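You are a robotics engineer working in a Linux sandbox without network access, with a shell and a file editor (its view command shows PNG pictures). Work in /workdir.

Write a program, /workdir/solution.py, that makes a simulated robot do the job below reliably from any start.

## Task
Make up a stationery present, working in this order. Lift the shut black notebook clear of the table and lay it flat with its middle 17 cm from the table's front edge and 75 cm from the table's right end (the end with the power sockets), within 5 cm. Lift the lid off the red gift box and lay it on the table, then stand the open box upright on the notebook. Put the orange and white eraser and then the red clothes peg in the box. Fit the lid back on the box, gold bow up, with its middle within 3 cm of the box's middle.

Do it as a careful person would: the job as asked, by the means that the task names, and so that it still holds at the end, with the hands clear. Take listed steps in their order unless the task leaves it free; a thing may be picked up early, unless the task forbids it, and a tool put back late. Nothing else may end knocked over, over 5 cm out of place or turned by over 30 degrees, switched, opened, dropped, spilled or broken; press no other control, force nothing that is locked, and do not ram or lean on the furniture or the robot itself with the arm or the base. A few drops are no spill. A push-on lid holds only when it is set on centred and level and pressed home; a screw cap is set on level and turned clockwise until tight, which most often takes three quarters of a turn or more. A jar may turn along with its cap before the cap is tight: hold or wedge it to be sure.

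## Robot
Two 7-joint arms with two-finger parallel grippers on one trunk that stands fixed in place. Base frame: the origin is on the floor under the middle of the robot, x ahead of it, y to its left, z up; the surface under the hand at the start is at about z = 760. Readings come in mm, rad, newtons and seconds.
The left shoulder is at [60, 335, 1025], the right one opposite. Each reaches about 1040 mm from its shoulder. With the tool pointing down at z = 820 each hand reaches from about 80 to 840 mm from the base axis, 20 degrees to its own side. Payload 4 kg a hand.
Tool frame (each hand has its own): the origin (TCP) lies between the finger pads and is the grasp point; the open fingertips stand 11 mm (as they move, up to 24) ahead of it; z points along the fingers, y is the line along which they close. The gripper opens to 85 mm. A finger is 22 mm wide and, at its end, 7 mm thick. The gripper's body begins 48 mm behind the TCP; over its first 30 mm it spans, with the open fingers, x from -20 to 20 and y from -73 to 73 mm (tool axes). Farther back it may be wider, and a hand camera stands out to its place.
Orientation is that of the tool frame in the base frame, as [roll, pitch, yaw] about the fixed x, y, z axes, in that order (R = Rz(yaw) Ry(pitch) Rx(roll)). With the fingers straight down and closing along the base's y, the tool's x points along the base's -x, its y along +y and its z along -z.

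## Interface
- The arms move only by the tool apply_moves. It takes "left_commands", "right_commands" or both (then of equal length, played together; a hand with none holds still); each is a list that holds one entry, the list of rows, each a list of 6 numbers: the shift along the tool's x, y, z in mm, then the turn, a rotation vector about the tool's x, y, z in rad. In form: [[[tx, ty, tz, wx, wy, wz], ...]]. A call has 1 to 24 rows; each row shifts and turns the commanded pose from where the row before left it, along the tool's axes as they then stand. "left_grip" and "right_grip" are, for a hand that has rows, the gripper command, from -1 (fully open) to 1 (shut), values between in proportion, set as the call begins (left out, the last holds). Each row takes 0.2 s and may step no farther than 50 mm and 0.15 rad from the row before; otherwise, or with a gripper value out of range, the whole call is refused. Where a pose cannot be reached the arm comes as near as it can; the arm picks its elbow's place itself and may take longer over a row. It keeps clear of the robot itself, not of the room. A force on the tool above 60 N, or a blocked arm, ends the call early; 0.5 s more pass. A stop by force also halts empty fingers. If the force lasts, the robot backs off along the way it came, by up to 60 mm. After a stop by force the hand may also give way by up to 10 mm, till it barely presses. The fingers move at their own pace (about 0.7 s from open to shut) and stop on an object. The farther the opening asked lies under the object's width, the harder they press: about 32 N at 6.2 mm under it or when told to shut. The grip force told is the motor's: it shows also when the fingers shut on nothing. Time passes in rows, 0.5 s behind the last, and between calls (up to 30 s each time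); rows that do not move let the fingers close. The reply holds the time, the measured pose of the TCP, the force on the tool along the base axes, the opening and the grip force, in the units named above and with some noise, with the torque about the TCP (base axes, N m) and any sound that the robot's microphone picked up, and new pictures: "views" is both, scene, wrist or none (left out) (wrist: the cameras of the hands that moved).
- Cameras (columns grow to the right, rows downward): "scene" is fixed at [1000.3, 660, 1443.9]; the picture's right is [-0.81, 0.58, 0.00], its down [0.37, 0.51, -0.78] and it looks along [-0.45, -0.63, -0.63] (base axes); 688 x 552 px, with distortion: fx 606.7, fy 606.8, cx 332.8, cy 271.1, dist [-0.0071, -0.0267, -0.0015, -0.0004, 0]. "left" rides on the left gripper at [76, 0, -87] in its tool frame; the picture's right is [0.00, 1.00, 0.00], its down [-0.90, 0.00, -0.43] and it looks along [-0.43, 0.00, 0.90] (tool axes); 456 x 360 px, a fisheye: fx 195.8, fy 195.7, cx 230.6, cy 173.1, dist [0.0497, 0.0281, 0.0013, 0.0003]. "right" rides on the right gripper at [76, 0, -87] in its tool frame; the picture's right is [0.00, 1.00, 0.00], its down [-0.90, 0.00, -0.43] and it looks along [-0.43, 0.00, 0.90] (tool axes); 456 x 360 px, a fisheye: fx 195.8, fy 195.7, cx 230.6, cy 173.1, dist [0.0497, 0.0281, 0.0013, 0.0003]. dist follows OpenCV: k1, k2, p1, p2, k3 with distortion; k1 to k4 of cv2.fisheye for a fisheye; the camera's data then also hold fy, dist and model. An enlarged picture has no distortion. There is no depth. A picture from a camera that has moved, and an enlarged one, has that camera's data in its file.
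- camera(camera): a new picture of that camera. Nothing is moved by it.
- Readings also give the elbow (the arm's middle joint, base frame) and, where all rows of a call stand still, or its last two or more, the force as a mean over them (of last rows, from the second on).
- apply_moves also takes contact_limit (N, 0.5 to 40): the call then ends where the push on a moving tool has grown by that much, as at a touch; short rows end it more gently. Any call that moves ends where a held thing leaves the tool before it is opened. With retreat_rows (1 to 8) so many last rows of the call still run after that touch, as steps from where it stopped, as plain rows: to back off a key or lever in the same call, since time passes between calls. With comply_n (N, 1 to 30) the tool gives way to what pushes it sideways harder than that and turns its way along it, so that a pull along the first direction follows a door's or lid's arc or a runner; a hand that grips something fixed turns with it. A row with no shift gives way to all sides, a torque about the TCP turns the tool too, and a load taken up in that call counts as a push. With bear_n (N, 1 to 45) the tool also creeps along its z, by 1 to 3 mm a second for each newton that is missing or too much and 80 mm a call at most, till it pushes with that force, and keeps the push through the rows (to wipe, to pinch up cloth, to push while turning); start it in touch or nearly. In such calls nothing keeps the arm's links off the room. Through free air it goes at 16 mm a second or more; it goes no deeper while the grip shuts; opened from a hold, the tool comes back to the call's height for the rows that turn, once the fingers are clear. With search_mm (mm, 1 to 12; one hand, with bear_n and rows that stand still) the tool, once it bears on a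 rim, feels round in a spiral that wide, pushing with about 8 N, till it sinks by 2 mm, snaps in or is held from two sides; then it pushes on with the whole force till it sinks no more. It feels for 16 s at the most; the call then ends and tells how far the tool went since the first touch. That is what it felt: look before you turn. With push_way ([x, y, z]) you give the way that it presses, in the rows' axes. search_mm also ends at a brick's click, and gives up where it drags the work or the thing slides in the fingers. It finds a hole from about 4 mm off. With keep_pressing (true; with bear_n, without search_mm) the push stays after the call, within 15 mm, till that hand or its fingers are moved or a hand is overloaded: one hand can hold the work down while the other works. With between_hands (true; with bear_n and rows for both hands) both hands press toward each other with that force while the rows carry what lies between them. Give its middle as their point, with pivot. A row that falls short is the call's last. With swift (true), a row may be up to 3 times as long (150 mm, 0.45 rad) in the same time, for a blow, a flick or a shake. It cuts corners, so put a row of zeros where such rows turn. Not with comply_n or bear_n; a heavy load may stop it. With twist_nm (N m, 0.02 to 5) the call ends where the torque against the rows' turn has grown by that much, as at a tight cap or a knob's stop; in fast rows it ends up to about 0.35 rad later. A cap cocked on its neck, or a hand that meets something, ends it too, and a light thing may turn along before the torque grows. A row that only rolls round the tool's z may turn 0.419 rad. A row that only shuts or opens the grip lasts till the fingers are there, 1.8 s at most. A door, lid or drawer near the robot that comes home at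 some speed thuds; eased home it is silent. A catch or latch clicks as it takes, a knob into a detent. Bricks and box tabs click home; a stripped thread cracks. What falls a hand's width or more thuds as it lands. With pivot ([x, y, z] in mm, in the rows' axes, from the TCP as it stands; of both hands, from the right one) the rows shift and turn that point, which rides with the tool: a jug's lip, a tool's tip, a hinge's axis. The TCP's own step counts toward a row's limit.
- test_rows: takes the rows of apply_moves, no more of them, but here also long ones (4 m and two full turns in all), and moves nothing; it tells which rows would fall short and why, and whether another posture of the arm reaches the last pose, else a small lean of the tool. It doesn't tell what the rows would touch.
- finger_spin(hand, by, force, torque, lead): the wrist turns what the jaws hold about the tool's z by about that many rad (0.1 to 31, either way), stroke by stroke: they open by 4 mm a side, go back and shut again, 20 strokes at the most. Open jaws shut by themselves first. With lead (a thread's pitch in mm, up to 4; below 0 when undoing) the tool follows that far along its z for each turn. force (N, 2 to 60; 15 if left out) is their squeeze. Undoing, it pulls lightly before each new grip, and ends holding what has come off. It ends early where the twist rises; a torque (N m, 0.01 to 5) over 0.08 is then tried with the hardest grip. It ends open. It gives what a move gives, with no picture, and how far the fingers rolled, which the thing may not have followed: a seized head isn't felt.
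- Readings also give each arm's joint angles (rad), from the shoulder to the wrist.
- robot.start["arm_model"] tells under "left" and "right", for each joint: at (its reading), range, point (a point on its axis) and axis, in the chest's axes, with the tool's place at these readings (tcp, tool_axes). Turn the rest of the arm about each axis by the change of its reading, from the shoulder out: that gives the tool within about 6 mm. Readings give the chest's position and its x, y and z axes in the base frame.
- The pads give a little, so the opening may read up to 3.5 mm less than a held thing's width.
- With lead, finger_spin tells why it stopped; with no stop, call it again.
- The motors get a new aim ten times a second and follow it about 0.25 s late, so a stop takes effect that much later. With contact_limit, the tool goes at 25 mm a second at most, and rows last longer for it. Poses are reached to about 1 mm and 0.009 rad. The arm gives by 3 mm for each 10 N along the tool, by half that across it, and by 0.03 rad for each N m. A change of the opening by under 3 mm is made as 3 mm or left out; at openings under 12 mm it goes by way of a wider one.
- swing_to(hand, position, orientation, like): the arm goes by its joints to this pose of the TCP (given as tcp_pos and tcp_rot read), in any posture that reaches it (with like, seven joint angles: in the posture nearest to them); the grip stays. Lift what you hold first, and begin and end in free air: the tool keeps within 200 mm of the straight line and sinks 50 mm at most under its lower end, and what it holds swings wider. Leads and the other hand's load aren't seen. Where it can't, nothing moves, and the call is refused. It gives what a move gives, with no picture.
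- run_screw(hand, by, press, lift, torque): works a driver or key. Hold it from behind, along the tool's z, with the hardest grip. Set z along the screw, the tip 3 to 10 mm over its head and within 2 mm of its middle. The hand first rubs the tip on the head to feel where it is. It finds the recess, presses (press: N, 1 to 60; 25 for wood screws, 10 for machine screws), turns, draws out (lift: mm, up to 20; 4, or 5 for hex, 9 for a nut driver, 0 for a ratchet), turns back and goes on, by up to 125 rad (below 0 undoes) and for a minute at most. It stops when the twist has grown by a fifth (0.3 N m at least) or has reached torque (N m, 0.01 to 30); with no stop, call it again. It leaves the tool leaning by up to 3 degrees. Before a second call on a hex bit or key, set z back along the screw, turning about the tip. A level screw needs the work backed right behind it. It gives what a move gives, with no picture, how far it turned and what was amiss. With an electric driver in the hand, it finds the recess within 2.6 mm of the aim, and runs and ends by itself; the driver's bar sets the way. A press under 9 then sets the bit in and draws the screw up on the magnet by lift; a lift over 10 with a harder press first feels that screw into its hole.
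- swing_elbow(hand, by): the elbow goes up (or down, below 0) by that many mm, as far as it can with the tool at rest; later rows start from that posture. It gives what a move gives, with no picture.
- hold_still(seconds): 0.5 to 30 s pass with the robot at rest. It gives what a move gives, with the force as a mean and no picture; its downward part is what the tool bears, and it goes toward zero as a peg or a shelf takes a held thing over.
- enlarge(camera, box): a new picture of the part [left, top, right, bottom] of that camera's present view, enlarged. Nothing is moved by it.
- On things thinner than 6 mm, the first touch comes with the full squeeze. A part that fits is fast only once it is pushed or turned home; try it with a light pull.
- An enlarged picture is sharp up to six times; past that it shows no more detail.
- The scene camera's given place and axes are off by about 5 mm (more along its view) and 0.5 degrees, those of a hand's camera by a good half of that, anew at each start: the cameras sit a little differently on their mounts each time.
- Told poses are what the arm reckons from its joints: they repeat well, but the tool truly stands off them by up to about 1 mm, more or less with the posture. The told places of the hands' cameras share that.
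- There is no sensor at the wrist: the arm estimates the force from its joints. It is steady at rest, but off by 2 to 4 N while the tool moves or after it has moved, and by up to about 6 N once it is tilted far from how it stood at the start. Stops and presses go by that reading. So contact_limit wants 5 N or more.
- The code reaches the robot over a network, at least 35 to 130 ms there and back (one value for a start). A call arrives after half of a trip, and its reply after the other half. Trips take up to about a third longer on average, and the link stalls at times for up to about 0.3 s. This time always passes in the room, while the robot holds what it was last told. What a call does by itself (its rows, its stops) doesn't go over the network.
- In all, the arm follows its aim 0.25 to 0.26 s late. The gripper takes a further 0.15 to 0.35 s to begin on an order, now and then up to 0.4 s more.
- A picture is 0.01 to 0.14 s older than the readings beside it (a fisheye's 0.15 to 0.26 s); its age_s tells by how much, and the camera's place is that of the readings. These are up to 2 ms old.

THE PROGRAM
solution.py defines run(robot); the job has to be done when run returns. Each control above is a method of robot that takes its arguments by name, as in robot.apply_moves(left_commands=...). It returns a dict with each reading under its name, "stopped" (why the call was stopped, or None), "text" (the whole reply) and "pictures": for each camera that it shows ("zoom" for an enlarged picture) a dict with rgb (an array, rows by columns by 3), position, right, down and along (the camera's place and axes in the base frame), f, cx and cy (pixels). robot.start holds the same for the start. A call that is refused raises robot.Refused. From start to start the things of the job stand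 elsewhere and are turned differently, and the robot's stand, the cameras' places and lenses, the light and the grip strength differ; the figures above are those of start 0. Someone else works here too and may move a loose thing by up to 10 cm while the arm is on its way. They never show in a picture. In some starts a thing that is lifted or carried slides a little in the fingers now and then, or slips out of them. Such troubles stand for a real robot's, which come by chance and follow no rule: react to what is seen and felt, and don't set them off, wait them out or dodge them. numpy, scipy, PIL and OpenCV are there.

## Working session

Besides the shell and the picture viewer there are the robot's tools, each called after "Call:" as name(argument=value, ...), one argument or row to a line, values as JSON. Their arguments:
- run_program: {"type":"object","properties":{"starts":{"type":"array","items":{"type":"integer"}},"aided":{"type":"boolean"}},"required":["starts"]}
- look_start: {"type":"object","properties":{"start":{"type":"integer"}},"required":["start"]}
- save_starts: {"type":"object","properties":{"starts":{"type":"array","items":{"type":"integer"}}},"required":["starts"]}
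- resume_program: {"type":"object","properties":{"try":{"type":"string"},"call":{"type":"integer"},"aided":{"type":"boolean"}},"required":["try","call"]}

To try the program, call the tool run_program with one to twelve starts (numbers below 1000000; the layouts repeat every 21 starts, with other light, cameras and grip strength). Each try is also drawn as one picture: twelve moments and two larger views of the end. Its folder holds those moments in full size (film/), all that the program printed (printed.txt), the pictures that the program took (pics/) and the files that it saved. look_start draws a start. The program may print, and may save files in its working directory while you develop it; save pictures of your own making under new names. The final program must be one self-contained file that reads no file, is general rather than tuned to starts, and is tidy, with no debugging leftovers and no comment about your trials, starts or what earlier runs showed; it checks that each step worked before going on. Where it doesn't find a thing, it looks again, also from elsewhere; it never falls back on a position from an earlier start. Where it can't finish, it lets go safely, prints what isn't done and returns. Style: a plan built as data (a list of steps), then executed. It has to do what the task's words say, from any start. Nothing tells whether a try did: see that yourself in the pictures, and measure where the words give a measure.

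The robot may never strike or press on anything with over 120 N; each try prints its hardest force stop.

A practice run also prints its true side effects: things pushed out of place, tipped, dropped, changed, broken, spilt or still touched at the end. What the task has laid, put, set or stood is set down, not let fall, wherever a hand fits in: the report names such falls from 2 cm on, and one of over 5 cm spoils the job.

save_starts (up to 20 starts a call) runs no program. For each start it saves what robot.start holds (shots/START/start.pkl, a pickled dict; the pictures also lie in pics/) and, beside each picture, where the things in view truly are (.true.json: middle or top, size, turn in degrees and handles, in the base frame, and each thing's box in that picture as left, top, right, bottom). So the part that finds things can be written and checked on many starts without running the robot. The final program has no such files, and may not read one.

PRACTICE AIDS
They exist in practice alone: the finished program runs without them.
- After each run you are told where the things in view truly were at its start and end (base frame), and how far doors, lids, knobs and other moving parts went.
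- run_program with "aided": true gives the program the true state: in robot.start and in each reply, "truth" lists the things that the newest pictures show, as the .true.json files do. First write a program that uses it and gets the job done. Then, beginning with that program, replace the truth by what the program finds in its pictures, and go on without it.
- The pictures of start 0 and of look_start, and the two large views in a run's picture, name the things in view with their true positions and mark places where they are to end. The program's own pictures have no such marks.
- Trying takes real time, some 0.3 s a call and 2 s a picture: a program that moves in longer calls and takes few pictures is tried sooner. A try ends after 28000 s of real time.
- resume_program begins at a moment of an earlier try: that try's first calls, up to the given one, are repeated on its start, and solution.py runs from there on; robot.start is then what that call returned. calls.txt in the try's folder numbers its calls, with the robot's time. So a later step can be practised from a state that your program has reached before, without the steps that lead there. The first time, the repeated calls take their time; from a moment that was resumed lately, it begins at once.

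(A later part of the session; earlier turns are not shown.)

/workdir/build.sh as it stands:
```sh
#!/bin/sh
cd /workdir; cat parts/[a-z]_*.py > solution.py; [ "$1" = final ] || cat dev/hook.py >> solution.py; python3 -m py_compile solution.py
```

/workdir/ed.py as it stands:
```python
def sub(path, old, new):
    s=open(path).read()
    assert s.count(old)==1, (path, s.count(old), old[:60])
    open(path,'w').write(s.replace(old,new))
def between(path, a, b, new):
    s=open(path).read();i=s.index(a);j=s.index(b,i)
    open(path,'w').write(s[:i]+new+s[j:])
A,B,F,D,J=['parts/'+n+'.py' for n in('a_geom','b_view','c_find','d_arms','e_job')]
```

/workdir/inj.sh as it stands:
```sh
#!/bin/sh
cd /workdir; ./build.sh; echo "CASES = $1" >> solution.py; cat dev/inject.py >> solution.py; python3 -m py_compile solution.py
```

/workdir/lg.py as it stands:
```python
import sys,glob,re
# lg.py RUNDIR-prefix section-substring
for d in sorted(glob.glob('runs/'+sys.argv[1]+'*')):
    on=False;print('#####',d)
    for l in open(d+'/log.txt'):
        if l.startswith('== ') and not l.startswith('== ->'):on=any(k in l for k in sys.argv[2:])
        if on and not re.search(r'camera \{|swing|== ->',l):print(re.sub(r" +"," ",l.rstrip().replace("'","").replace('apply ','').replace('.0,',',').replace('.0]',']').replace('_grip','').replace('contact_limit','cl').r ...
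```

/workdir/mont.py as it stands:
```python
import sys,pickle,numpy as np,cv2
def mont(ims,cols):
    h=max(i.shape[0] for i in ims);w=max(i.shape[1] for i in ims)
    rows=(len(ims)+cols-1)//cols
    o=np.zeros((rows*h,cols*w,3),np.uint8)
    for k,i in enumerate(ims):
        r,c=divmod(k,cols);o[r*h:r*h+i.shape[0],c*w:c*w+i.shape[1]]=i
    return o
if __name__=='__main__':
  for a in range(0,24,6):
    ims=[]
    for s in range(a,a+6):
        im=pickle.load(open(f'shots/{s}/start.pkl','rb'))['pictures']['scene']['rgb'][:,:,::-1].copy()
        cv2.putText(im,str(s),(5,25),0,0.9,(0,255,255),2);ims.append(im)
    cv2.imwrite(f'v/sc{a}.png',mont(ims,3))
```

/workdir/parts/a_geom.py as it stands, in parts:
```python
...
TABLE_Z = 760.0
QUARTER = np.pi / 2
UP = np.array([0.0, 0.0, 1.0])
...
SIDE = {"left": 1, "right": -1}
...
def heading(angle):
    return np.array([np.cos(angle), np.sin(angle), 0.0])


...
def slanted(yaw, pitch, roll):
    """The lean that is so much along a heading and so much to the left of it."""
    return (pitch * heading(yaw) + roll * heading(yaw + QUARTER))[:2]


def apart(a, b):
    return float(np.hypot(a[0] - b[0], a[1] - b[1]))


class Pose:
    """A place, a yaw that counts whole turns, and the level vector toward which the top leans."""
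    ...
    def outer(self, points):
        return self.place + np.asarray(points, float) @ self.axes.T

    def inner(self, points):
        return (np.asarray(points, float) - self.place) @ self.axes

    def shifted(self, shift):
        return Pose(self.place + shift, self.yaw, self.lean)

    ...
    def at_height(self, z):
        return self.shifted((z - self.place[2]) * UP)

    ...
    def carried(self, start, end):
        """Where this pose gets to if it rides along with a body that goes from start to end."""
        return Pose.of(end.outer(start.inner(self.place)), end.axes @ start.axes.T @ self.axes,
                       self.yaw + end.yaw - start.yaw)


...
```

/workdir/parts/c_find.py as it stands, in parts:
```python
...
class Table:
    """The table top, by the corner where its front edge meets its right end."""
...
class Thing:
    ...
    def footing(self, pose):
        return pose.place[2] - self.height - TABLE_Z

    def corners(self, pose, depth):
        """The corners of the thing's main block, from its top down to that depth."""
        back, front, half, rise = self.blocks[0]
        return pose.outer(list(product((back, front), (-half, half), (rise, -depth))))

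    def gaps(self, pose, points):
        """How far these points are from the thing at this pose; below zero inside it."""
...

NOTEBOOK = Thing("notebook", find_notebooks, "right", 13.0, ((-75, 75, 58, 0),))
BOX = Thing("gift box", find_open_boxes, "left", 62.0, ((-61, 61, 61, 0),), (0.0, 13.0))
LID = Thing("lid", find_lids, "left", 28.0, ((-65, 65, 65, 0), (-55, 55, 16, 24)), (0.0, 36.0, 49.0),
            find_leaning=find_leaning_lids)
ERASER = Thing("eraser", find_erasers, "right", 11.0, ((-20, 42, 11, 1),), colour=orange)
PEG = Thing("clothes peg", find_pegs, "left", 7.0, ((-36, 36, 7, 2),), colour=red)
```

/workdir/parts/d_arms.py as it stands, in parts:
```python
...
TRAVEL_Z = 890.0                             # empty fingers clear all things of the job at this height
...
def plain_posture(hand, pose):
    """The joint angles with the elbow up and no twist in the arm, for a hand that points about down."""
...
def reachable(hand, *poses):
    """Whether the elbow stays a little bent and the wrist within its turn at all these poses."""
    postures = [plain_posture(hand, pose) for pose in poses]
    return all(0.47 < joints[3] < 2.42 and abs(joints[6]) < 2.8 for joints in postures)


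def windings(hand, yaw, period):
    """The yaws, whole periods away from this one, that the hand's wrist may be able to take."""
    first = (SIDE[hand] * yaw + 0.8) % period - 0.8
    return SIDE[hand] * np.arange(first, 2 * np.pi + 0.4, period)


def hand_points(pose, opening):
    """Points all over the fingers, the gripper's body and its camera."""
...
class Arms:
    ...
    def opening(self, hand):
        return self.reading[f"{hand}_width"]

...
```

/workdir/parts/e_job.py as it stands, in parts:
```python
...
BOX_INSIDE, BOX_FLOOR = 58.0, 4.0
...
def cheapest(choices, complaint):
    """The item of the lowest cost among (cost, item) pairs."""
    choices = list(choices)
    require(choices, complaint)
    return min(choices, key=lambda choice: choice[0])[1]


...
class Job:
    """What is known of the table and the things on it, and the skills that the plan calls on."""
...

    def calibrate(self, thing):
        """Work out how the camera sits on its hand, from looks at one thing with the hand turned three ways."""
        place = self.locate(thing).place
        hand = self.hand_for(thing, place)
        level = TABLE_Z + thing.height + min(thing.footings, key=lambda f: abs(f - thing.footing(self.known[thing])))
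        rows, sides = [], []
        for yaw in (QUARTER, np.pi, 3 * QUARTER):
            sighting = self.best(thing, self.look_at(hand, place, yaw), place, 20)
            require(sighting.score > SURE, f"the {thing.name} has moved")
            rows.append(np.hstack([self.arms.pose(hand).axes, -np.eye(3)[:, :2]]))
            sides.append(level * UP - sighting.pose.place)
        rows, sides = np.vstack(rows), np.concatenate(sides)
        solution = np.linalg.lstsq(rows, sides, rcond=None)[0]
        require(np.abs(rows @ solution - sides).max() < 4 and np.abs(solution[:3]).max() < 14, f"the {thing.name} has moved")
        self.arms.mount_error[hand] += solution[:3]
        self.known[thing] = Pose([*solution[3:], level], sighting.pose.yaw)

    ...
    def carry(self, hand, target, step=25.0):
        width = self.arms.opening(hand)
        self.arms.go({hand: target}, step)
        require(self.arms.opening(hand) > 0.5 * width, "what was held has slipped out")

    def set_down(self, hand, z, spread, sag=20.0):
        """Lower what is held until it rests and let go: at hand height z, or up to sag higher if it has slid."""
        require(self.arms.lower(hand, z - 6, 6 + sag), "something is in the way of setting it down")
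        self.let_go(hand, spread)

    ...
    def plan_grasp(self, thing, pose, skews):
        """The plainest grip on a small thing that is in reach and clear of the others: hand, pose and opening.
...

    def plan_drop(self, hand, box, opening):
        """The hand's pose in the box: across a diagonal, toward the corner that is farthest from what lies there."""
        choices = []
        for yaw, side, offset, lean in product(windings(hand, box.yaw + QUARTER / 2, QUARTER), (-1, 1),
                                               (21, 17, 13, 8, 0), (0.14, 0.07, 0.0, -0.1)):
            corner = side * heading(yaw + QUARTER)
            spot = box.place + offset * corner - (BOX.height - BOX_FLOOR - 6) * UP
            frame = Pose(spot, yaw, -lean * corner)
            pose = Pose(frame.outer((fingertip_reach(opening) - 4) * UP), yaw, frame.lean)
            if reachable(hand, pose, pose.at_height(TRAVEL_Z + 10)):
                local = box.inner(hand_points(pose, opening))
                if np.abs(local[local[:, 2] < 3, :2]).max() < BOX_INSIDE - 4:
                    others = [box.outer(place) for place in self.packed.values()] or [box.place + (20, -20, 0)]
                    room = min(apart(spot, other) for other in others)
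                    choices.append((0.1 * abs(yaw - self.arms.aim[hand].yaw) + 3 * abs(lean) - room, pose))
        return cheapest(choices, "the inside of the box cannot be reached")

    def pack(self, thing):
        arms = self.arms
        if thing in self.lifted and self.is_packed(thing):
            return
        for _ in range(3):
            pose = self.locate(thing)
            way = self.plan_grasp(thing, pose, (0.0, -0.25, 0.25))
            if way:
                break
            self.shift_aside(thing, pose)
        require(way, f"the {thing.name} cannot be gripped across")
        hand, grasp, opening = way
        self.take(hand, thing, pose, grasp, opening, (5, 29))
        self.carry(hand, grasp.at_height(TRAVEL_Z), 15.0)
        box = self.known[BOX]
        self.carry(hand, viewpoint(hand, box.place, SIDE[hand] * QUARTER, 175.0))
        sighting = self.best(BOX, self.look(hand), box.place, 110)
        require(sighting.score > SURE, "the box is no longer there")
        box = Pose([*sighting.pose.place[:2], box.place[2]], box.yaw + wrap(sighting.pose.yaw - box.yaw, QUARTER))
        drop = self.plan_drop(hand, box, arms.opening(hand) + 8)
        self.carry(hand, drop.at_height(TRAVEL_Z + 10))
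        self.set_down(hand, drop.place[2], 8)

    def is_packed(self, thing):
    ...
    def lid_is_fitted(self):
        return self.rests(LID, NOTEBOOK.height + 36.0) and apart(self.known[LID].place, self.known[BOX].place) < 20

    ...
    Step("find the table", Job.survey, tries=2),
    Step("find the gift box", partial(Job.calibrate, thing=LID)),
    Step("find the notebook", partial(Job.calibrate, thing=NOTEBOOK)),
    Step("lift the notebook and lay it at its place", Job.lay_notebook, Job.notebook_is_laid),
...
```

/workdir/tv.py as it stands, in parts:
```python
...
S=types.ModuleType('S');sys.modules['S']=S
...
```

```bash
cd /workdir; python3 - <<'E'
from ed import *
sub(J,'''    def calibrate(self, thing):
        """Work out how the camera sits on its hand, from looks at one thing with the hand turned three ways."""
''','''    def calibrate(self, thing, footing):
        """Work out how the camera sits on its hand, from looks at one thing with the hand turned three ways."""
''')
sub(J,'''        level = TABLE_Z + thing.height + min(thing.footings, key=lambda f: abs(f - thing.footing(self.known[thing])))
''','''        level = TABLE_Z + footing + thing.height
''')
sub(J,"np.abs(solution[:3]).max() < 14,","np.abs(solution[:3]).max() < 20,")
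sub(J,"partial(Job.calibrate, thing=LID)","partial(Job.calibrate, thing=LID, footing=LID_SEAT)")
sub(J,"partial(Job.calibrate, thing=NOTEBOOK)","partial(Job.calibrate, thing=NOTEBOOK, footing=0.0)")
sub(J,"NOTEBOOK.height + 36.0","NOTEBOOK.height + LID_SEAT")
sub(F,'''NOTEBOOK = Thing("notebook", find_notebooks, "right", 13.0, ((-75, 75, 58, 0),))
BOX = Thing("gift box", find_open_boxes, "left", 62.0, ((-61, 61, 61, 0),), (0.0, 13.0))
LID = Thing("lid", find_lids, "left", 28.0, ((-65, 65, 65, 0), (-55, 55, 16, 24)), (0.0, 36.0, 49.0),
            find_leaning=find_leaning_lids)
''','''LID_SEAT = 36.0  # from the box's foot up to the foot of the lid that shuts it
NOTEBOOK = Thing("notebook", find_notebooks, "right", 13.0, ((-75, 75, 58, 0),))
BOX = Thing("gift box", find_open_boxes, "left", 62.0, ((-61, 61, 61, 0),), (0.0, NOTEBOOK.height))
LID = Thing("lid", find_lids, "left", 28.0, ((-65, 65, 65, 0), (-55, 55, 16, 24)),
            (0.0, LID_SEAT, NOTEBOOK.height + LID_SEAT), find_leaning=find_leaning_lids)
''')
between(J,"    def plan_drop(","    def pack(",'''    def plan_release(self, hand, box, opening):
        """The hand's pose in the box: the thing as flat as may be, across a diagonal, away from what lies there."""
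        thing, lying, grasp = self.taken[hand]
        pitch = grasp.lean @ heading(grasp.yaw)[:2]
        floor = box.place[2] - BOX.height + BOX_FLOOR
        others = [box.outer(place) for place in self.packed.values()] or [box.place + (20, -20, 0)]
        choices = []
        for yaw, side, roll, kept in product(windings(hand, box.yaw + QUARTER / 2, QUARTER), (-1, 1),
                                             (0.14, 0.07, 0.0, -0.1), (1.0, 0.7, 0.4, 0.0)):
            frame = Pose(0 * UP, yaw, slanted(yaw, kept * pitch, -side * roll))
            body = thing.corners(lying.carried(grasp, frame), thing.height)
            points = np.vstack([body, hand_points(frame, opening)])
            for offset in (21, 17, 13, 8, 0):
                spot = box.place + side * offset * heading(yaw + QUARTER)
                pose = frame.shifted(spot - body.mean(axis=0)).at_height(floor + 1.5 - points[:, 2].min())
                local = box.inner(points + pose.place)
                if (np.abs(local[local[:, 2] < 3, :2]).max() < BOX_INSIDE - 4
                        and reachable(hand, pose, pose.at_height(TRAVEL_Z + 10))):
                    choices.append((0.1 * abs(yaw - self.arms.aim[hand].yaw) + 3 * abs(roll) + 25 * abs(pitch) * (1 - kept)
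                                    - min(apart(spot, other) for other in others), pose))
        return cheapest(choices, "the inside of the box cannot be reached")

''')
sub(J,'''        drop = self.plan_drop(hand, box, arms.opening(hand) + 8)
        self.carry(hand, drop.at_height(TRAVEL_Z + 10))
        self.set_down(hand, drop.place[2], 8)
''','''        release = self.plan_release(hand, box, arms.opening(hand) + 8)
        self.carry(hand, release.at_height(TRAVEL_Z + 10))
        self.set_down(hand, release.place[2], 8)
''')
E
./build.sh; cat t9.py | head -60; cat tv.py
```

```text
from tv import *
# reach coverage for a moved box / lid
class Stop(Exception):pass
def mk(front,end):
    j=S.Job.__new__(S.Job);j.table=S.Table(S.Pose([front,end,760]));g=j.table.corner.outer(S.GOAL)
    j.known={S.NOTEBOOK:S.Pose(g+[0,0,13],np.pi/2)}
    def take(*a):raise Stop
    j.take=take;j.settled=lambda th:j.known[th]
    return j
def ok(f):
    try:f()
    except Stop:return True
    except S.Trouble:return False
for front in(315,365,415):
  for end in(-820,-920):
    out=[]
    for what in('lid','box','view','lid2'):
        s=''
        for r in (60,100):
          for a in range(0,360,30):
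            j=mk(front,end);p=j.table.corner.outer([265,970,62])+r*S.heading(np.radians(a))
            if what=='lid':j.known[S.LID]=S.Pose(p+[0,0,2],np.pi/2);o=ok(lambda:j.take_lid(j.known[S.LID]))
            if what=='lid2':j.known[S.LID]=S.Pose(p+[-40,200,-34],np.pi/2);o=ok(lambda:j.take_lid(j.known[S.LID]))
            if what=='box':j.known[S.BOX]=S.Pose(p,0);o=ok(j.stand_box)
            if what=='view':o=all(S.viewpoint('left',p,y,190) for y in(np.pi/2,np.pi,1.5*np.pi))
            s+='.' if o else 'X'
          s+=' '
        out.append(what+' '+s)
    print(front,end,*out)
import pickle,json,glob,numpy as np,cv2,types,sys
from mont import mont
S=types.ModuleType('S');sys.modules['S']=S
exec(''.join(open(f).read() for f in sorted(glob.glob('parts/[a-z]_*.py'))),S.__dict__)
def handpose(r,h): return S.Pose.of(r[h+'_tcp_pos'],S.Rotation.from_euler('xyz',r[h+'_tcp_rot']).as_matrix()@S.FINGERS_DOWN)
def near():
    for s in (7,15,28,34):
        D=pickle.load(open(f'runs/011_start{s}/data.pkl','rb'))
        tb=next(t for t in D[0]['truth'] if t['name']=='craft table')
        for d in D:
            h=d['hand'];P=handpose(d['last'],h)
            yield s,d['tag'],S.View(d['pic'],P,d['last'][h+'_width'],np.zeros(3)),{t['name']:t for t in d['truth']},P,tb
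def far():
    for s in range(40):
        st=pickle.load(open(f'shots/{s}/start.pkl','rb'));T={}
        for c in ('scene','left','right'):
            for t in json.load(open(f'shots/{s}/pics/000_{c}.true.json'))['things']:T.setdefault(t['name'],t)
        for h in('left','right'):
            P=handpose(st,h)
            yield s,h,S.View(st['pictures'][h],P,85,np.zeros(3)),T,P,T['craft table']
def views(d):
    for n,h,dd,T in pickle.load(open(d+'/views.pkl','rb')):
        v=S.View.__new__(S.View);v.__dict__.update(dd);v.rgb=v.rgb.astype(np.float32);yield n,h,v,T
class AnyTable:
    def holds(s,p,m=0):return p[...,0]>400
```

```bash
cd /workdir; cat > t12.py <<'E'
from tv import *
import time
rng=np.random.default_rng(0);res=[];t0=time.time()
for i in range(160):
    front=rng.choice([315,365,415]);end=rng.choice([-820,-870,-920]);j=S.Job.__new__(S.Job);j.table=S.Table(S.Pose([front,end,760]));g=j.table.corner.outer(S.GOAL)
    box=S.Pose(g+[rng.normal()*5,rng.normal()*5,75],rng.normal()*.1)
    j.known={S.NOTEBOOK:S.Pose(g+[0,0,13],np.pi/2),S.BOX:box};j.packed={};j.taken={}
    th=[S.ERASER,S.PEG][i%2]
    if i%2:p=[front+rng.uniform(30,260),end+rng.uniform(900,1450)];j.packed={S.ERASER:np.array([rng.choice([-15,15]),rng.choice([-15,15]),-50])}
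    else:p=[front+rng.uniform(230,480),end+rng.uniform(520,920)]
    pose=S.Pose([*p,760+th.height],rng.uniform(-3,3));j.known[th]=pose
    if S.BOX.gaps(box,pose.place)<45:continue
    w=j.plan_grasp(th,pose,(0,-.25,.25))
    if not w:print('no grasp',th.name,np.round(p));continue
    h,gr,op=w;j.taken[h]=(th,pose,gr);j.arms=types.SimpleNamespace(aim={h:S.Pose([0,0,0],S.SIDE[h]*np.pi/2)})
    try:r=j.plan_release(h,box,(22 if th is S.ERASER else 12.5)+8)
    except S.Trouble as e:print(th.name,np.round(p),h,e);continue
    c=pose.carried(gr,r);l=box.inner(c.outer([11 if th is S.ERASER else 0,0,0]))
    res.append((np.degrees(np.linalg.norm(gr.lean)),np.degrees(np.linalg.norm(c.lean)),np.hypot(*l[:2]),c.place[2]-th.height-777))
r=np.array(res);print(len(r),(time.time()-t0)/len(r));print(r[np.argsort(-r[:,0])][:25].round(0).T);print(np.percentile(r,[0,10,50,90,100],axis=0).round(1))
E
python3 t12.py
```

```text
clothes peg [549. 418.] left the inside of the box cannot be reached
clothes peg [658. 222.] left the inside of the box cannot be reached
clothes peg [590. 176.] left the inside of the box cannot be reached
no grasp eraser [ 891. -179.]
clothes peg [672. 208.] left the inside of the box cannot be reached
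152 0.15311416826750102
[[35. 34. 34. 34. 34. 29. 29. 29. 29. 29. 23. 23. 23. 23. 23. 19. 17. 17.
  17. 17. 17. 17. 17. 17. 13.]
 [22. 22. 34. 22. 22. 20. 20. 19. 18. 19. 16. 14. 14. 16. 16. 16. 18. 18.
  18. 18. 18. 18. 18. 18. 16.]
 [22. 20. 21. 20. 20. 20. 20. 20. 21. 20. 20. 21. 21. 20. 20. 20. 21. 21.
  21. 21. 21. 21. 21. 21. 20.]
 [ 9. 17. 24. 17.  9.  8.  8. 15.  8. 15. 12.  7.  7. 12. 12.  4. 14. 14.
  14. 14. 14. 14. 14. 14.  6.]]
[[ 0.   0.   7.7  1.5]
 [ 0.   8.  16.3  3.4]
 [ 0.   8.  20.7  3.4]
 [18.4 17.6 20.7 12.3]
 [35.1 34.4 21.6 24.1]]
```

```bash
cd /workdir; python3 - <<'E'
from ed import *
between(J,"    def plan_release(","    def pack(",'''    def plan_release(self, hand, box, opening):
        """The hand's pose in the box: the thing as flat as may be, across a diagonal, away from what lies there."""
        thing, lying, grasp = self.taken[hand]
        floor = box.place[2] - BOX.height + BOX_FLOOR
        others = [box.outer(place) for place in self.packed.values()] or [box.place + (20, -20, 0)]
        choices = []
        for yaw, pitch, roll in product(windings(hand, box.yaw + QUARTER / 2, QUARTER), np.arange(-5, 6) * 0.1,
                                        (0.0, -0.07, 0.07, -0.14, 0.14)):
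            frame = Pose(0 * UP, yaw, slanted(yaw, pitch, roll))
            hanging = lying.carried(grasp, frame)
            body = thing.corners(hanging, thing.height)
            points = np.vstack([body, hand_points(frame, opening)])
            for offset in (-21, -17, -13, -8, 0, 8, 13, 17, 21):
                spot = box.place + offset * heading(yaw + QUARTER)
                pose = frame.shifted(spot - body.mean(axis=0)).at_height(floor + 1.5 - points[:, 2].min())
                local = box.inner(points + pose.place)
                if (np.abs(local[local[:, 2] < 3, :2]).max() < BOX_INSIDE - 4
                        and reachable(hand, pose, pose.at_height(TRAVEL_Z + 10))):
                    choices.append((0.1 * abs(yaw - self.arms.aim[hand].yaw) + 3 * abs(roll)
                                    + 90 * hanging.lean @ hanging.lean - min(apart(spot, other) for other in others), pose))
        return cheapest(choices, "the inside of the box cannot be reached")

''')
E
./build.sh; python3 t12.py
```

```text
no grasp eraser [ 891. -179.]
156 0.33563390144935024
[[35. 34. 34. 34. 34. 29. 29. 29. 29. 29. 23. 23. 23. 23. 23. 19. 17. 17.
  17. 17. 17. 17. 17. 17. 13.]
 [17. 19. 19. 23. 19. 11. 11. 19. 19. 18. 18. 18. 14. 18. 14.  6. 14. 14.
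  14. 14. 14. 14. 14. 14. 16.]
 [21. 16. 16. 21. 20. 21. 21. 20. 20. 21. 21. 21. 20. 21. 20. 21. 20. 20.
  20. 20. 20. 20. 20. 20. 20.]
 [ 7. 15. 15. 17.  8.  6.  6. 15. 15.  8. 14. 14.  7. 14.  7.  4. 11. 11.
  11. 11. 11. 11. 11. 11. 10.]]
[[ 0.   5.7  7.7  3.4]
 [ 0.   8.  20.3  3.4]
 [ 0.   9.8 20.7  5.5]
 [17.9 14.  20.7 11. ]
 [35.1 23.2 21.1 17.5]]
```

```bash
cd /workdir; python3 - <<'E'
from tv import *
st=pickle.load(open('shots/0/start.pkl','rb'))
m=st['arm_model']['left'];print([ (j['range']) for j in m['joints']] if 'joints' in m else m.keys())
for h,p in(('left',[585,-170,790]),('left',[485,-70,790]),('right',[485,-170,790]),('right',[585,-70,900])):
    print(h,p,np.round(S.plain_posture(h,S.Pose(p,S.SIDE[h]*1.57)),2))
E
./inj.sh "{53:('put the peg',-10,92,0.3),74:('put the peg',-85,-40,0.9),69:('put the eraser',-20,-88,1.2)}"
```

```text
dict_keys(['at', 'range', 'point', 'axis', 'slides', 'tcp', 'tool_axes'])
left [585, -170, 790] [0.77 1.39 0.   0.19 0.   1.57 0.81]
left [485, -70, 790] [0.76 0.91 0.   1.29 0.   0.95 0.81]
right [485, -170, 790] [0.37 0.69 0.   1.81 0.   0.65 1.2 ]
right [585, -70, 900] [0.47 0.78 0.   1.17 0.   1.2  1.1 ]
```

Call:
run_program(
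  starts=[46,48,53,60,61,62,63,64,65,66,69,74],
  aided=true,
)

```text
start 46: the program ran to its end; ended at 321 s after 159 calls; force stops 0; side effects: none; picture: runs/021_start46/film.png
truly, at the start (base frame, mm): notebook middle [459.0, -276.0, 766.0], turned -178.0 degrees; front strip top [440.0, -50.0, 760.0], turned -90.0 degrees; box lid middle [580.0, 100.0, 822.0], turned -90.0 degrees; craft table middle [745.0, -50.0, 380.0], turned -90.0 degrees; gift box middle [580.0, 100.0, 791.0], turned -90.0 degrees; eraser middle [608.0, -164.0, 766.0], turned 24.0 degrees; clothes peg middle [490.0, 482.0, 764.0], turned 145.0 degrees
truly, at the end (base frame, mm): notebook middle [487.0, -125.0, 766.0], turned -179.0 degrees; box lid middle [491.0, -130.0, 835.0], turned -90.0 degrees; craft table middle [745.0, -50.0, 380.0], turned -90.0 degrees; gift box middle [490.0, -130.0, 804.0], turned -90.0 degrees; wrapped sweet middle [621.0, 601.0, 772.0], turned -99.0 degrees; wrapped sweet middle [657.0, 601.0, 772.0], turned -90.0 degrees; glue gun cord middle [696.0, -537.0, 766.0]; wrapped sweet middle [693.0, 601.0, 772.0], turned -88.0 degrees; sweet tray middle [675.0, 640.0, 774.0], turned -90.0 degrees; glue gun switch middle [706.0, -301.0, 782.0], turned to 12.0 degrees (shut -12.0, open 12.0); wrapped sweet middle [729.0, 601.0, 772.0], turned -79.0 degrees
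truly, parts that move: red clothes peg leg turns from 0 (shut) to 15 (open) degrees: -0 at the start, -0 to -0 on the way, -0 at the end; glue gun trigger turns from 0 (shut) to 20 (open) degrees: -0 at the start, -0 to -0 on the way, -0 at the end; glue gun switch turns from -12 (shut) to 12 (open) degrees: 12 at the start, 12 to 12 on the way, 12 at the end
stand the box on the notebook: the fingers met something on their way to the gift box
The present is made up.
calls 159

start 48: the program ran to its end; ended at 297 s after 147 calls; force stops 0; side effects: none; picture: runs/021_start48/film.png
truly, at the start (base frame, mm): notebook middle [467.0, -116.0, 766.0], turned 169.0 degrees; front strip top [490.0, 0.0, 760.0], turned -90.0 degrees; box lid middle [630.0, 150.0, 822.0], turned -90.0 degrees; craft table middle [795.0, 0.0, 380.0], turned -90.0 degrees; gift box middle [630.0, 150.0, 791.0], turned -90.0 degrees; eraser middle [725.0, 28.0, 766.0], turned -32.0 degrees; clothes peg middle [458.0, 294.0, 764.0], turned -22.0 degrees; red clothes peg leg middle [464.0, 299.0, 764.0], turned to -0.0 degrees (shut 0.0, open 15.0); glue gun switch middle [756.0, -251.0, 782.0], turned to 12.0 degrees (shut -12.0, open 12.0); hot glue stick middle [797.0, -257.0, 834.0], turned 11.0 degrees
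truly, at the end (base frame, mm): notebook middle [541.0, -73.0, 766.0], turned 180.0 degrees; front strip top [490.0, 0.0, 760.0], turned -90.0 degrees; box lid middle [546.0, -78.0, 835.0], turned -90.0 degrees; craft table middle [795.0, 0.0, 380.0], turned -90.0 degrees; gift box middle [545.0, -78.0, 804.0], turned -90.0 degrees; glue gun cord middle [746.0, -487.0, 766.0]
truly, parts that move: red clothes peg leg turns from 0 (shut) to 15 (open) degrees: -0 at the start, -0 to -0 on the way, -0 at the end; glue gun switch turns from -12 (shut) to 12 (open) degrees: 12 at the start, 12 to 12 on the way, 12 at the end; glue gun feed collar slides from 0 (shut) to 4 (open) mm: -0 at the start, -0 to -0 on the way, -0 at the end; glue gun trigger turns from 0 (shut) to 20 (open) degrees: -0 at the start, -0 to -0 on the way, -0 at the end
The present is made up.
calls 147

start 53: the program ran to its end; ended at 391 s after 192 calls; force stops 0; side effects: none; picture: runs/021_start53/film.png
truly, at the start (base frame, mm): notebook middle [547.0, -560.0, 766.0], turned -163.0 degrees; front strip top [490.0, -100.0, 760.0], turned -90.0 degrees; box lid middle [630.0, 50.0, 822.0], turned -90.0 degrees; craft table middle [795.0, -100.0, 380.0], turned -90.0 degrees; gift box middle [630.0, 50.0, 791.0], turned -90.0 degrees; eraser middle [688.0, -173.0, 766.0], turned 74.0 degrees; clothes peg middle [511.0, 179.0, 764.0], turned 164.0 degrees; red clothes peg leg middle [505.0, 174.0, 764.0], turned to -0.0 degrees (shut 0.0, open 15.0); hot glue stick middle [797.0, -357.0, 834.0], turned 11.0 degrees; glitter bauble middle [799.0, -263.0, 775.0], turned 41.0 degrees; glue gun middle [808.0, -355.0, 800.0], turned 11.0 degrees; glue gun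 trigger middle [814.0, -354.0, 788.0], turned to -0.0 degrees (shut 0.0, open 20.0)
truly, at the end (base frame, mm): notebook middle [543.0, -171.0, 766.0], turned 179.0 degrees; box lid middle [547.0, -178.0, 835.0], turned -91.0 degrees; craft table middle [795.0, -100.0, 380.0], turned -90.0 degrees; gift box middle [547.0, -178.0, 804.0], turned -91.0 degrees; wrapped sweet middle [671.0, 551.0, 772.0], turned -99.0 degrees; wrapped sweet middle [671.0, 629.0, 772.0], turned -84.0 degrees; wrapped sweet middle [707.0, 551.0, 772.0], turned -90.0 degrees; wrapped sweet middle [707.0, 629.0, 772.0], turned -93.0 degrees; sweet tray middle [725.0, 590.0, 774.0], turned -90.0 degrees; wrapped sweet middle [743.0, 551.0, 772.0], turned -88.0 degrees
truly, parts that move: red clothes peg leg turns from 0 (shut) to 15 (open) degrees: -0 at the start, -0 to -0 on the way, -0 at the end; glue gun trigger turns from 0 (shut) to 20 (open) degrees: -0 at the start, -0 to -0 on the way, -0 at the end; glue gun stand turns from 55 (shut) to 0 (open) degrees: -0 at the start, -0 to -0 on the way, -0 at the end; glue gun switch turns from -12 (shut) to 12 (open) degrees: 12 at the start, 12 to 12 on the way, 12 at the end
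put the peg in the box: injected
The present is made up.
calls 192

start 60: the program ran to its end; ended at 310 s after 156 calls; force stops 0; side effects: none; picture: runs/021_start60/film.png
truly, at the start (base frame, mm): notebook middle [443.0, -480.0, 766.0], turned 51.0 degrees; front strip top [490.0, -50.0, 760.0], turned -90.0 degrees; box lid middle [630.0, 100.0, 822.0], turned -90.0 degrees; craft table middle [795.0, -50.0, 380.0], turned -90.0 degrees; gift box middle [630.0, 100.0, 791.0], turned -90.0 degrees; eraser middle [696.0, -152.0, 766.0], turned -72.0 degrees; clothes peg middle [456.0, 443.0, 764.0], turned 21.0 degrees; hot glue stick middle [797.0, -307.0, 834.0], turned 11.0 degrees; glue gun switch middle [756.0, -301.0, 782.0], turned to 12.0 degrees (shut -12.0, open 12.0)
truly, at the end (base frame, mm): notebook middle [534.0, -116.0, 766.0], turned 0.0 degrees; front strip top [490.0, -50.0, 760.0], turned -90.0 degrees; box lid middle [542.0, -120.0, 835.0], turned -91.0 degrees; craft table middle [795.0, -50.0, 380.0], turned -90.0 degrees; gift box middle [540.0, -120.0, 804.0], turned -91.0 degrees
truly, parts that move: glue gun switch turns from -12 (shut) to 12 (open) degrees: 12 at the start, 12 to 12 on the way, 12 at the end; red clothes peg leg turns from 0 (shut) to 15 (open) degrees: -0 at the start, -0 to -0 on the way, -0 at the end; glue gun trigger turns from 0 (shut) to 20 (open) degrees: -0 at the start, -0 to -0 on the way, -0 at the end; glue gun stand turns from 55 (shut) to 0 (open) degrees: -0 at the start, -0 to -0 on the way, -0 at the end
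The present is made up.
calls 156

start 61: the program ran to its end; ended at 464 s after 236 calls; force stops 0; side effects: none; picture: runs/021_start61/film.png
truly, at the start (base frame, mm): notebook middle [485.0, -516.0, 766.0], turned 76.0 degrees; front strip top [490.0, -100.0, 760.0], turned -90.0 degrees; box lid middle [630.0, 50.0, 822.0], turned -90.0 degrees; craft table middle [795.0, -100.0, 380.0], turned -90.0 degrees; gift box middle [630.0, 50.0, 791.0], turned -90.0 degrees; eraser middle [704.0, -228.0, 766.0], turned 172.0 degrees; clothes peg middle [516.0, 50.0, 764.0], turned -134.0 degrees; red clothes peg leg middle [518.0, 43.0, 764.0], turned to -0.0 degrees (shut 0.0, open 15.0)
truly, at the end (base frame, mm): notebook middle [539.0, -176.0, 766.0], turned 90.0 degrees; front strip top [490.0, -100.0, 760.0], turned -90.0 degrees; box lid middle [545.0, -178.0, 835.0], turned -90.0 degrees; craft table middle [795.0, -100.0, 380.0], turned -90.0 degrees; gift box middle [544.0, -179.0, 804.0], turned -90.0 degrees
truly, parts that move: red clothes peg leg turns from 0 (shut) to 15 (open) degrees: -0 at the start, -0 to -0 on the way, -0 at the end; glue gun switch turns from -12 (shut) to 12 (open) degrees: 12 at the start, 12 to 12 on the way, 12 at the end; glue gun trigger turns from 0 (shut) to 20 (open) degrees: -0 at the start, -0 to -0 on the way, -0 at the end; glue gun stand turns from 55 (shut) to 0 (open) degrees: -0 at the start, -0 to -0 on the way, -0 at the end
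fit the lid on the box: the lid did not go home
stand the box on the notebook: stopped in row 7 (left hand): the held thing left the tool; the commanded pose is now the measured one
The present is made up.
calls 236

start 62: the program ran to its end; ended at 314 s after 155 calls; force stops 0; side effects: none; picture: runs/021_start62/film.png
truly, at the start (base frame, mm): notebook middle [421.0, -486.0, 766.0], turned 5.0 degrees; front strip top [490.0, 0.0, 760.0], turned -90.0 degrees; box lid middle [630.0, 150.0, 822.0], turned -90.0 degrees; craft table middle [795.0, 0.0, 380.0], turned -90.0 degrees; gift box middle [630.0, 150.0, 791.0], turned -90.0 degrees; eraser middle [742.0, -29.0, 766.0], turned 82.0 degrees; clothes peg middle [401.0, 248.0, 764.0], turned 10.0 degrees; red clothes peg leg middle [403.0, 255.0, 764.0], turned to -0.0 degrees (shut 0.0, open 15.0); gold fir sprig middle [863.0, 69.0, 834.0], turned -138.0 degrees
truly, at the end (base frame, mm): notebook middle [536.0, -69.0, 766.0], turned 0.0 degrees; box lid middle [544.0, -71.0, 835.0], turned -90.0 degrees; craft table middle [795.0, 0.0, 380.0], turned -90.0 degrees; gift box middle [543.0, -72.0, 804.0], turned -90.0 degrees; glue gun cord middle [746.0, -487.0, 766.0]
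truly, parts that move: red clothes peg leg turns from 0 (shut) to 15 (open) degrees: -0 at the start, -0 to -0 on the way, -0 at the end; glue gun feed collar slides from 0 (shut) to 4 (open) mm: -0 at the start, -0 to -0 on the way, -0 at the end; glue gun trigger turns from 0 (shut) to 20 (open) degrees: -0 at the start, -0 to -0 on the way, -0 at the end; glue gun switch turns from -12 (shut) to 12 (open) degrees: 12 at the start, 12 to 12 on the way, 12 at the end
The present is made up.
calls 155

start 63: the program ran to its end; ended at 322 s after 155 calls; force stops 0; side effects: none; picture: runs/021_start63/film.png
truly, at the start (base frame, mm): notebook middle [565.0, -224.0, 766.0], turned 65.0 degrees; front strip top [540.0, -50.0, 760.0], turned -90.0 degrees; box lid middle [680.0, 100.0, 822.0], turned -90.0 degrees; craft table middle [845.0, -50.0, 380.0], turned -90.0 degrees; gift box middle [680.0, 100.0, 791.0], turned -90.0 degrees; eraser middle [721.0, -85.0, 766.0], turned -98.0 degrees; clothes peg middle [606.0, 443.0, 764.0], turned -144.0 degrees
truly, at the end (base frame, mm): notebook middle [586.0, -121.0, 766.0], turned 90.0 degrees; front strip top [540.0, -50.0, 760.0], turned -90.0 degrees; box lid middle [590.0, -124.0, 835.0], turned -90.0 degrees; craft table middle [845.0, -50.0, 380.0], turned -90.0 degrees; gift box middle [589.0, -124.0, 804.0], turned -90.0 degrees
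truly, parts that move: red clothes peg leg turns from 0 (shut) to 15 (open) degrees: -0 at the start, -0 to -0 on the way, -0 at the end; glue gun switch turns from -12 (shut) to 12 (open) degrees: 12 at the start, 12 to 12 on the way, 12 at the end; glue gun trigger turns from 0 (shut) to 20 (open) degrees: -0 at the start, -0 to -0 on the way, -0 at the end
The present is made up.
calls 155

start 64: the program ran to its end; ended at 290 s after 147 calls; force stops 0; side effects: none; picture: runs/021_start64/film.png
truly, at the start (base frame, mm): notebook middle [465.0, -275.0, 766.0], turned 178.0 degrees; front strip top [490.0, -100.0, 760.0], turned -90.0 degrees; box lid middle [630.0, 50.0, 822.0], turned -90.0 degrees; craft table middle [795.0, -100.0, 380.0], turned -90.0 degrees; gift box middle [630.0, 50.0, 791.0], turned -90.0 degrees; eraser middle [709.0, -213.0, 766.0], turned 81.0 degrees; clothes peg middle [466.0, 144.0, 764.0], turned 47.0 degrees; red clothes peg leg middle [464.0, 151.0, 764.0], turned to -0.0 degrees (shut 0.0, open 15.0); glue gun switch middle [756.0, -351.0, 782.0], turned to 12.0 degrees (shut -12.0, open 12.0); hot glue stick middle [797.0, -357.0, 834.0], turned 11.0 degrees; glitter bauble middle [799.0, -263.0, 775.0], turned 41.0 degrees; glue gun middle [808.0, -355.0, 800.0], turned 11.0 degrees; glue gun trigger middle [814.0, -354.0, 788.0], turned to -0.0 degrees (shut 0.0, open 20.0)
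truly, at the end (base frame, mm): notebook middle [542.0, -167.0, 766.0], turned 180.0 degrees; box lid middle [545.0, -168.0, 835.0], turned -91.0 degrees; craft table middle [795.0, -100.0, 380.0], turned -90.0 degrees; gift box middle [545.0, -169.0, 804.0], turned -91.0 degrees
truly, parts that move: red clothes peg leg turns from 0 (shut) to 15 (open) degrees: -0 at the start, -0 to -0 on the way, -0 at the end; glue gun switch turns from -12 (shut) to 12 (open) degrees: 12 at the start, 12 to 12 on the way, 12 at the end; glue gun trigger turns from 0 (shut) to 20 (open) degrees: -0 at the start, -0 to -0 on the way, -0 at the end; glue gun stand turns from 55 (shut) to 0 (open) degrees: -0 at the start, -0 to -0 on the way, -0 at the end
The present is made up.
calls 147

start 65: the program ran to its end; ended at 322 s after 155 calls; force stops 0; side effects: none; picture: runs/021_start65/film.png
truly, at the start (base frame, mm): notebook middle [525.0, -372.0, 766.0], turned 114.0 degrees; front strip top [540.0, -50.0, 760.0], turned -90.0 degrees; box lid middle [680.0, 100.0, 822.0], turned -90.0 degrees; craft table middle [845.0, -50.0, 380.0], turned -90.0 degrees; gift box middle [680.0, 100.0, 791.0], turned -90.0 degrees; eraser middle [758.0, -190.0, 766.0], turned 65.0 degrees; clothes peg middle [447.0, 336.0, 764.0], turned -156.0 degrees; red clothes peg leg middle [446.0, 328.0, 764.0], turned to -0.0 degrees (shut 0.0, open 15.0)
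truly, at the end (base frame, mm): notebook middle [588.0, -116.0, 766.0], turned 90.0 degrees; box lid middle [595.0, -117.0, 835.0], turned -90.0 degrees; craft table middle [845.0, -50.0, 380.0], turned -90.0 degrees; gift box middle [594.0, -117.0, 804.0], turned -90.0 degrees; wrapped sweet middle [721.0, 601.0, 772.0], turned -99.0 degrees
truly, parts that move: red clothes peg leg turns from 0 (shut) to 15 (open) degrees: -0 at the start, -0 to -0 on the way, -0 at the end; glue gun trigger turns from 0 (shut) to 20 (open) degrees: -0 at the start, -0 to -0 on the way, -0 at the end; glue gun stand turns from 55 (shut) to 0 (open) degrees: -0 at the start, -0 to -0 on the way, -0 at the end; glue gun switch turns from -12 (shut) to 12 (open) degrees: 12 at the start, 12 to 12 on the way, 12 at the end
The present is made up.
calls 155

start 66: the program ran to its end; ended at 340 s after 168 calls; force stops 0; side effects: none; picture: runs/021_start66/film.png
truly, at the start (base frame, mm): notebook middle [517.0, -502.0, 766.0], turned 126.0 degrees; front strip top [490.0, -100.0, 760.0], turned -90.0 degrees; box lid middle [630.0, 50.0, 822.0], turned -90.0 degrees; craft table middle [795.0, -100.0, 380.0], turned -90.0 degrees; gift box middle [630.0, 50.0, 791.0], turned -90.0 degrees; eraser middle [692.0, -260.0, 766.0], turned 98.0 degrees; clothes peg middle [585.0, 300.0, 764.0], turned -155.0 degrees; red clothes peg leg middle [584.0, 292.0, 764.0], turned to -0.0 degrees (shut 0.0, open 15.0)
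truly, at the end (base frame, mm): notebook middle [538.0, -174.0, 766.0], turned 90.0 degrees; front strip top [490.0, -100.0, 760.0], turned -90.0 degrees; box lid middle [543.0, -176.0, 835.0], turned -91.0 degrees; craft table middle [795.0, -100.0, 380.0], turned -90.0 degrees; gift box middle [542.0, -176.0, 804.0], turned -91.0 degrees
truly, parts that move: red clothes peg leg turns from 0 (shut) to 15 (open) degrees: -0 at the start, -0 to -0 on the way, -0 at the end; glue gun switch turns from -12 (shut) to 12 (open) degrees: 12 at the start, 12 to 12 on the way, 12 at the end; glue gun feed collar slides from 0 (shut) to 4 (open) mm: -0 at the start, -0 to -0 on the way, -0 at the end; glue gun trigger turns from 0 (shut) to 20 (open) degrees: -0 at the start, -0 to -0 on the way, -0 at the end; glue gun stand turns from 55 (shut) to 0 (open) degrees: -0 at the start, -0 to -0 on the way, -0 at the end
put the eraser in the box: the fingers did not close on the eraser
The present is made up.
calls 168

start 69: the program ran to its end; ended at 401 s after 202 calls; force stops 0; side effects: none; picture: runs/021_start69/film.png
truly, at the start (base frame, mm): notebook middle [467.0, -116.0, 766.0], turned 169.0 degrees; front strip top [490.0, 0.0, 760.0], turned -90.0 degrees; box lid middle [630.0, 150.0, 822.0], turned -90.0 degrees; craft table middle [795.0, 0.0, 380.0], turned -90.0 degrees; gift box middle [630.0, 150.0, 791.0], turned -90.0 degrees; eraser middle [725.0, 28.0, 766.0], turned -32.0 degrees; clothes peg middle [458.0, 294.0, 764.0], turned -22.0 degrees; red clothes peg leg middle [464.0, 299.0, 764.0], turned to -0.0 degrees (shut 0.0, open 15.0)
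truly, at the end (base frame, mm): notebook middle [539.0, -71.0, 766.0], turned 180.0 degrees; front strip top [490.0, 0.0, 760.0], turned -90.0 degrees; box lid middle [542.0, -61.0, 835.0], turned -91.0 degrees; craft table middle [795.0, 0.0, 380.0], turned -90.0 degrees; gift box middle [541.0, -62.0, 804.0], turned -91.0 degrees; glue gun cord middle [746.0, -487.0, 766.0]
truly, parts that move: red clothes peg leg turns from 0 (shut) to 15 (open) degrees: -0 at the start, -0 to -0 on the way, -0 at the end; glue gun switch turns from -12 (shut) to 12 (open) degrees: 12 at the start, 12 to 12 on the way, 12 at the end; glue gun trigger turns from 0 (shut) to 20 (open) degrees: -0 at the start, -0 to -0 on the way, -0 at the end; glue gun stand turns from 55 (shut) to 0 (open) degrees: -0 at the start, -0 to -0 on the way, -0 at the end
stand the box on the notebook: the fingers met something on their way to the gift box
put the eraser in the box: injected
fit the lid on the box: stopped in row 6 (left hand): the held thing left the tool; the commanded pose is now the measured one
The present is made up.
calls 202

start 74: the program ran to its end; ended at 435 s after 213 calls; force stops 0; side effects: none; picture: runs/021_start74/film.png
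truly, at the start (base frame, mm): notebook middle [547.0, -560.0, 766.0], turned -163.0 degrees; front strip top [490.0, -100.0, 760.0], turned -90.0 degrees; box lid middle [630.0, 50.0, 822.0], turned -90.0 degrees; craft table middle [795.0, -100.0, 380.0], turned -90.0 degrees; gift box middle [630.0, 50.0, 791.0], turned -90.0 degrees; eraser middle [688.0, -173.0, 766.0], turned 74.0 degrees; clothes peg middle [511.0, 179.0, 764.0], turned 164.0 degrees; red clothes peg leg middle [505.0, 174.0, 764.0], turned to -0.0 degrees (shut 0.0, open 15.0); glue gun switch middle [756.0, -351.0, 782.0], turned to 12.0 degrees (shut -12.0, open 12.0); hot glue stick middle [797.0, -357.0, 834.0], turned 11.0 degrees; glue gun feed collar middle [821.0, -352.0, 822.0], slid to -0.0 (shut 0.0, open 4.0); glitter bauble middle [799.0, -263.0, 775.0], turned 41.0 degrees; glue gun middle [808.0, -355.0, 800.0], turned 11.0 degrees; glue gun trigger middle [814.0, -354.0, 788.0], turned to -0.0 degrees (shut 0.0, open 20.0)
truly, at the end (base frame, mm): notebook middle [542.0, -169.0, 766.0], turned -180.0 degrees; front strip top [490.0, -100.0, 760.0], turned -90.0 degrees; box lid middle [549.0, -174.0, 835.0], turned -89.0 degrees; craft table middle [795.0, -100.0, 380.0], turned -90.0 degrees; gift box middle [548.0, -175.0, 804.0], turned -90.0 degrees
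truly, parts that move: red clothes peg leg turns from 0 (shut) to 15 (open) degrees: -0 at the start, -0 to -0 on the way, -0 at the end; glue gun switch turns from -12 (shut) to 12 (open) degrees: 12 at the start, 12 to 12 on the way, 12 at the end; glue gun feed collar slides from 0 (shut) to 4 (open) mm: -0 at the start, -0 to -0 on the way, -0 at the end; glue gun trigger turns from 0 (shut) to 20 (open) degrees: -0 at the start, -0 to -0 on the way, -0 at the end; glue gun stand turns from 55 (shut) to 0 (open) degrees: -0 at the start, -0 to -0 on the way, -0 at the end
put the peg in the box: injected
The present is made up.
calls 213
```

```bash
cd /workdir; echo '--- 61'; python3 lg.py 021_start61 "fit the lid" | cut -c1-170 | head -62; echo '--- 66'; grep -B7 -A6 "recover the fingers did" runs/021_start66/log.txt | grep -E "TRUE|see|recover" | cut -c1-150; echo '--- 46'; grep -B5 -A2 "recover the fingers met" runs/021_start46/log.txt | grep -E "TRUE|see|recover" | cut -c1-150
```

```text
--- 61
##### runs/021_start61
== fit the lid on the box
 132 t276 {left: -0.41} l [589 311 891] F[ 0 -1 0] w60.4
 see lid 0.88 [589.3 250. 788.5] yaw 89.9 lean [0.1 0.7]
 134 t278 {left: -0.06} l [590 253 890] F[0 1 1] w45.2
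 see lid 0.88 [588.9 249.4 787.1] yaw 90.0 lean [-1.5 2.2]
 136 t281 {cl: 6.0} l [590 252 816] F[-1 -2 2] w45.2
 137 t284 {left: 1.0} l [590 252 816] F[-1 -2 2] w18.2
 138 t286 l [590 252 913] F[-2 1 -1] w18.2
 TRUE box lid [591, 251, 883] -90.0 0 [857, 909]
 139 t289 l [538 -20 912] F[0 1 0] w18.2
 TRUE box lid [539, -23, 882] -90.0 0 [856, 909]
 fit 0.00 [ 537.2 -173.6 835. ] yaw 89.9 lean [0. 0.] -> 1.00 [ 537.2 -171.8 834.9] yaw 89.8 lean [-0. -0.]
 141 t292 l [ 527 -158 925] F[ 0 -1 0] w18.2
 TRUE box lid [531, -164, 896] -91.0 10 [854, 938]
 fit 0.00 [ 530.7 -164.6 897.8] yaw 89.8 lean [-7.5 7.3] -> 0.96 [ 530.1 -163.6 897.7] yaw 90.0 lean [-8.2 7.4]
 143 t293 l [ 528 -158 917] F[-1 -1 2] w18.2
 TRUE box lid [532, -164, 888] -91.0 10 [847, 929]
 144 t295 {cl: 7.0} l [ 528 -159 894] F[-1 -1 3] w18.2
 TRUE box lid [532, -165, 865] -91.0 10 [824, 906]
 145 t297 {cl: 7.0} l [ 528 -166 894] F[-1 0 2] w18.2
 TRUE box lid [532, -172, 864] -91.0 10 [824, 905]
 146 t298 {cl: 7.0} l [ 534 -166 894] F[-3 -2 1] w18.2
 TRUE box lid [538, -172, 865] -91.0 10 [824, 905]
 TRUE gift box [540, -176, 804] -91.0 0 [773, 835]
 TRUE eraser [524, -161, 783] -137.0 0 [777, 789]
 TRUE clothes peg [553, -191, 781] -136.0 0 [777, 786]
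 147 t299 {cl: 7.0} l [ 535 -167 894] F[-2 -1 2] w18.2
 148 t303 {cl: 7.0} l [ 544 -177 883] F[-2 0 6] w18.2
 TRUE box lid [544, -180, 853] -90.0 5 [820, 887]
 TRUE gift box [542, -180, 807] -91.0 4 [772, 842]
 TRUE eraser [526, -163, 787] -136.0 4 [780, 795]
 TRUE clothes peg [555, -193, 784] -136.0 4 [778, 790]
 149 t304 {cl: 12.0} l [ 545 -176 877] F[-1 -2 0] w18.2 stopped in row 5 (left hand): the force on the tool changed by as much
 TRUE box lid [545, -181, 848] -90.0 9 [810, 887]
 TRUE gift box [543, -184, 805] -91.0 1 [773, 836]
 TRUE eraser [527, -168, 784] -136.0 1 [777, 790]
 TRUE clothes peg [556, -198, 782] -136.0 1 [777, 787]
 150 t306 {cl: 12.0} l [ 544 -176 874] F[-2 -2 1] w18.2 stopped in row 5 (left hand): the force on the tool changed by as much
 TRUE box lid [544, -181, 845] -91.0 8 [809, 882]
!! recover the lid did not go home
 151 t307 l [ 544 -176 905] F[ 0 -2 -4] w18.2
 TRUE box lid [544, -181, 876] -91.0 8 [840, 913]
 TRUE gift box [543, -184, 835] -91.0 0 [803, 867]
 TRUE eraser [527, -168, 814] -136.0 0 [808, 820]
 TRUE clothes peg [557, -198, 813] -135.0 0 [808, 817]
 152 t312 l [589 252 904] F[-2 -1 0] w18.2
 TRUE box lid [589, 247, 876] -90.0 8 [839, 912]
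 TRUE gift box [590, 233, 791] -90.0 0 [760, 822]
 TRUE eraser [572, 250, 770] -135.0 0 [764, 776]
 TRUE clothes peg [602, 220, 769] -135.0 4 [764, 773]
 153 t314 {cl: 6.0} l [590 253 865] F[-2 -1 1] w18.2 stopped in row 9 (left hand): the force on the tool changed by as much
 TRUE box lid [590, 247, 837] -90.0 12 [798, 876]
 TRUE clothes peg [602, 219, 768] -135.0 0 [764, 773]
 154 t316 {cl: 6.0} l [590 253 860] F[-3 -1 3] w18.2 stopped in row 3 (left hand): the force on the tool changed by as much
 TRUE box lid [590, 248, 833] -90.0 14 [792, 874]
 155 t318 {left: 0.24} l [589 252 861] F[-2 -1 2] w32.3
 156 t319 l [589 252 906] F[1 0 1] w32.3
 157 t321 {left: -0.41} l [590 310 892] F[-2 -1 2] w60.4
 see lid 0.99 [590.2 245.8 836.4] yaw 89.9 lean [ 0.7 12.3]
--- 66
    see eraser 1.00 [ 694.5 -269.9  771. ] yaw 96.9 lean [0. 0.]
      TRUE eraser [658.0, -303.0, 766.0] 97.0 0 [760.0, 772.0]
      TRUE eraser [675.0, -301.0, 771.0] 98.0 90 [760.0, 782.0]
!! recover the fingers did not close on the eraser
--- 46
    see gift box 0.96 [579.9  99.5 822.1] yaw -0.2 lean [ 0.4 -0.8]
      TRUE gift box [552.0, 43.0, 791.0] -91.0 0 [760.0, 822.0]
!! recover the fingers met something on their way to the gift box
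```

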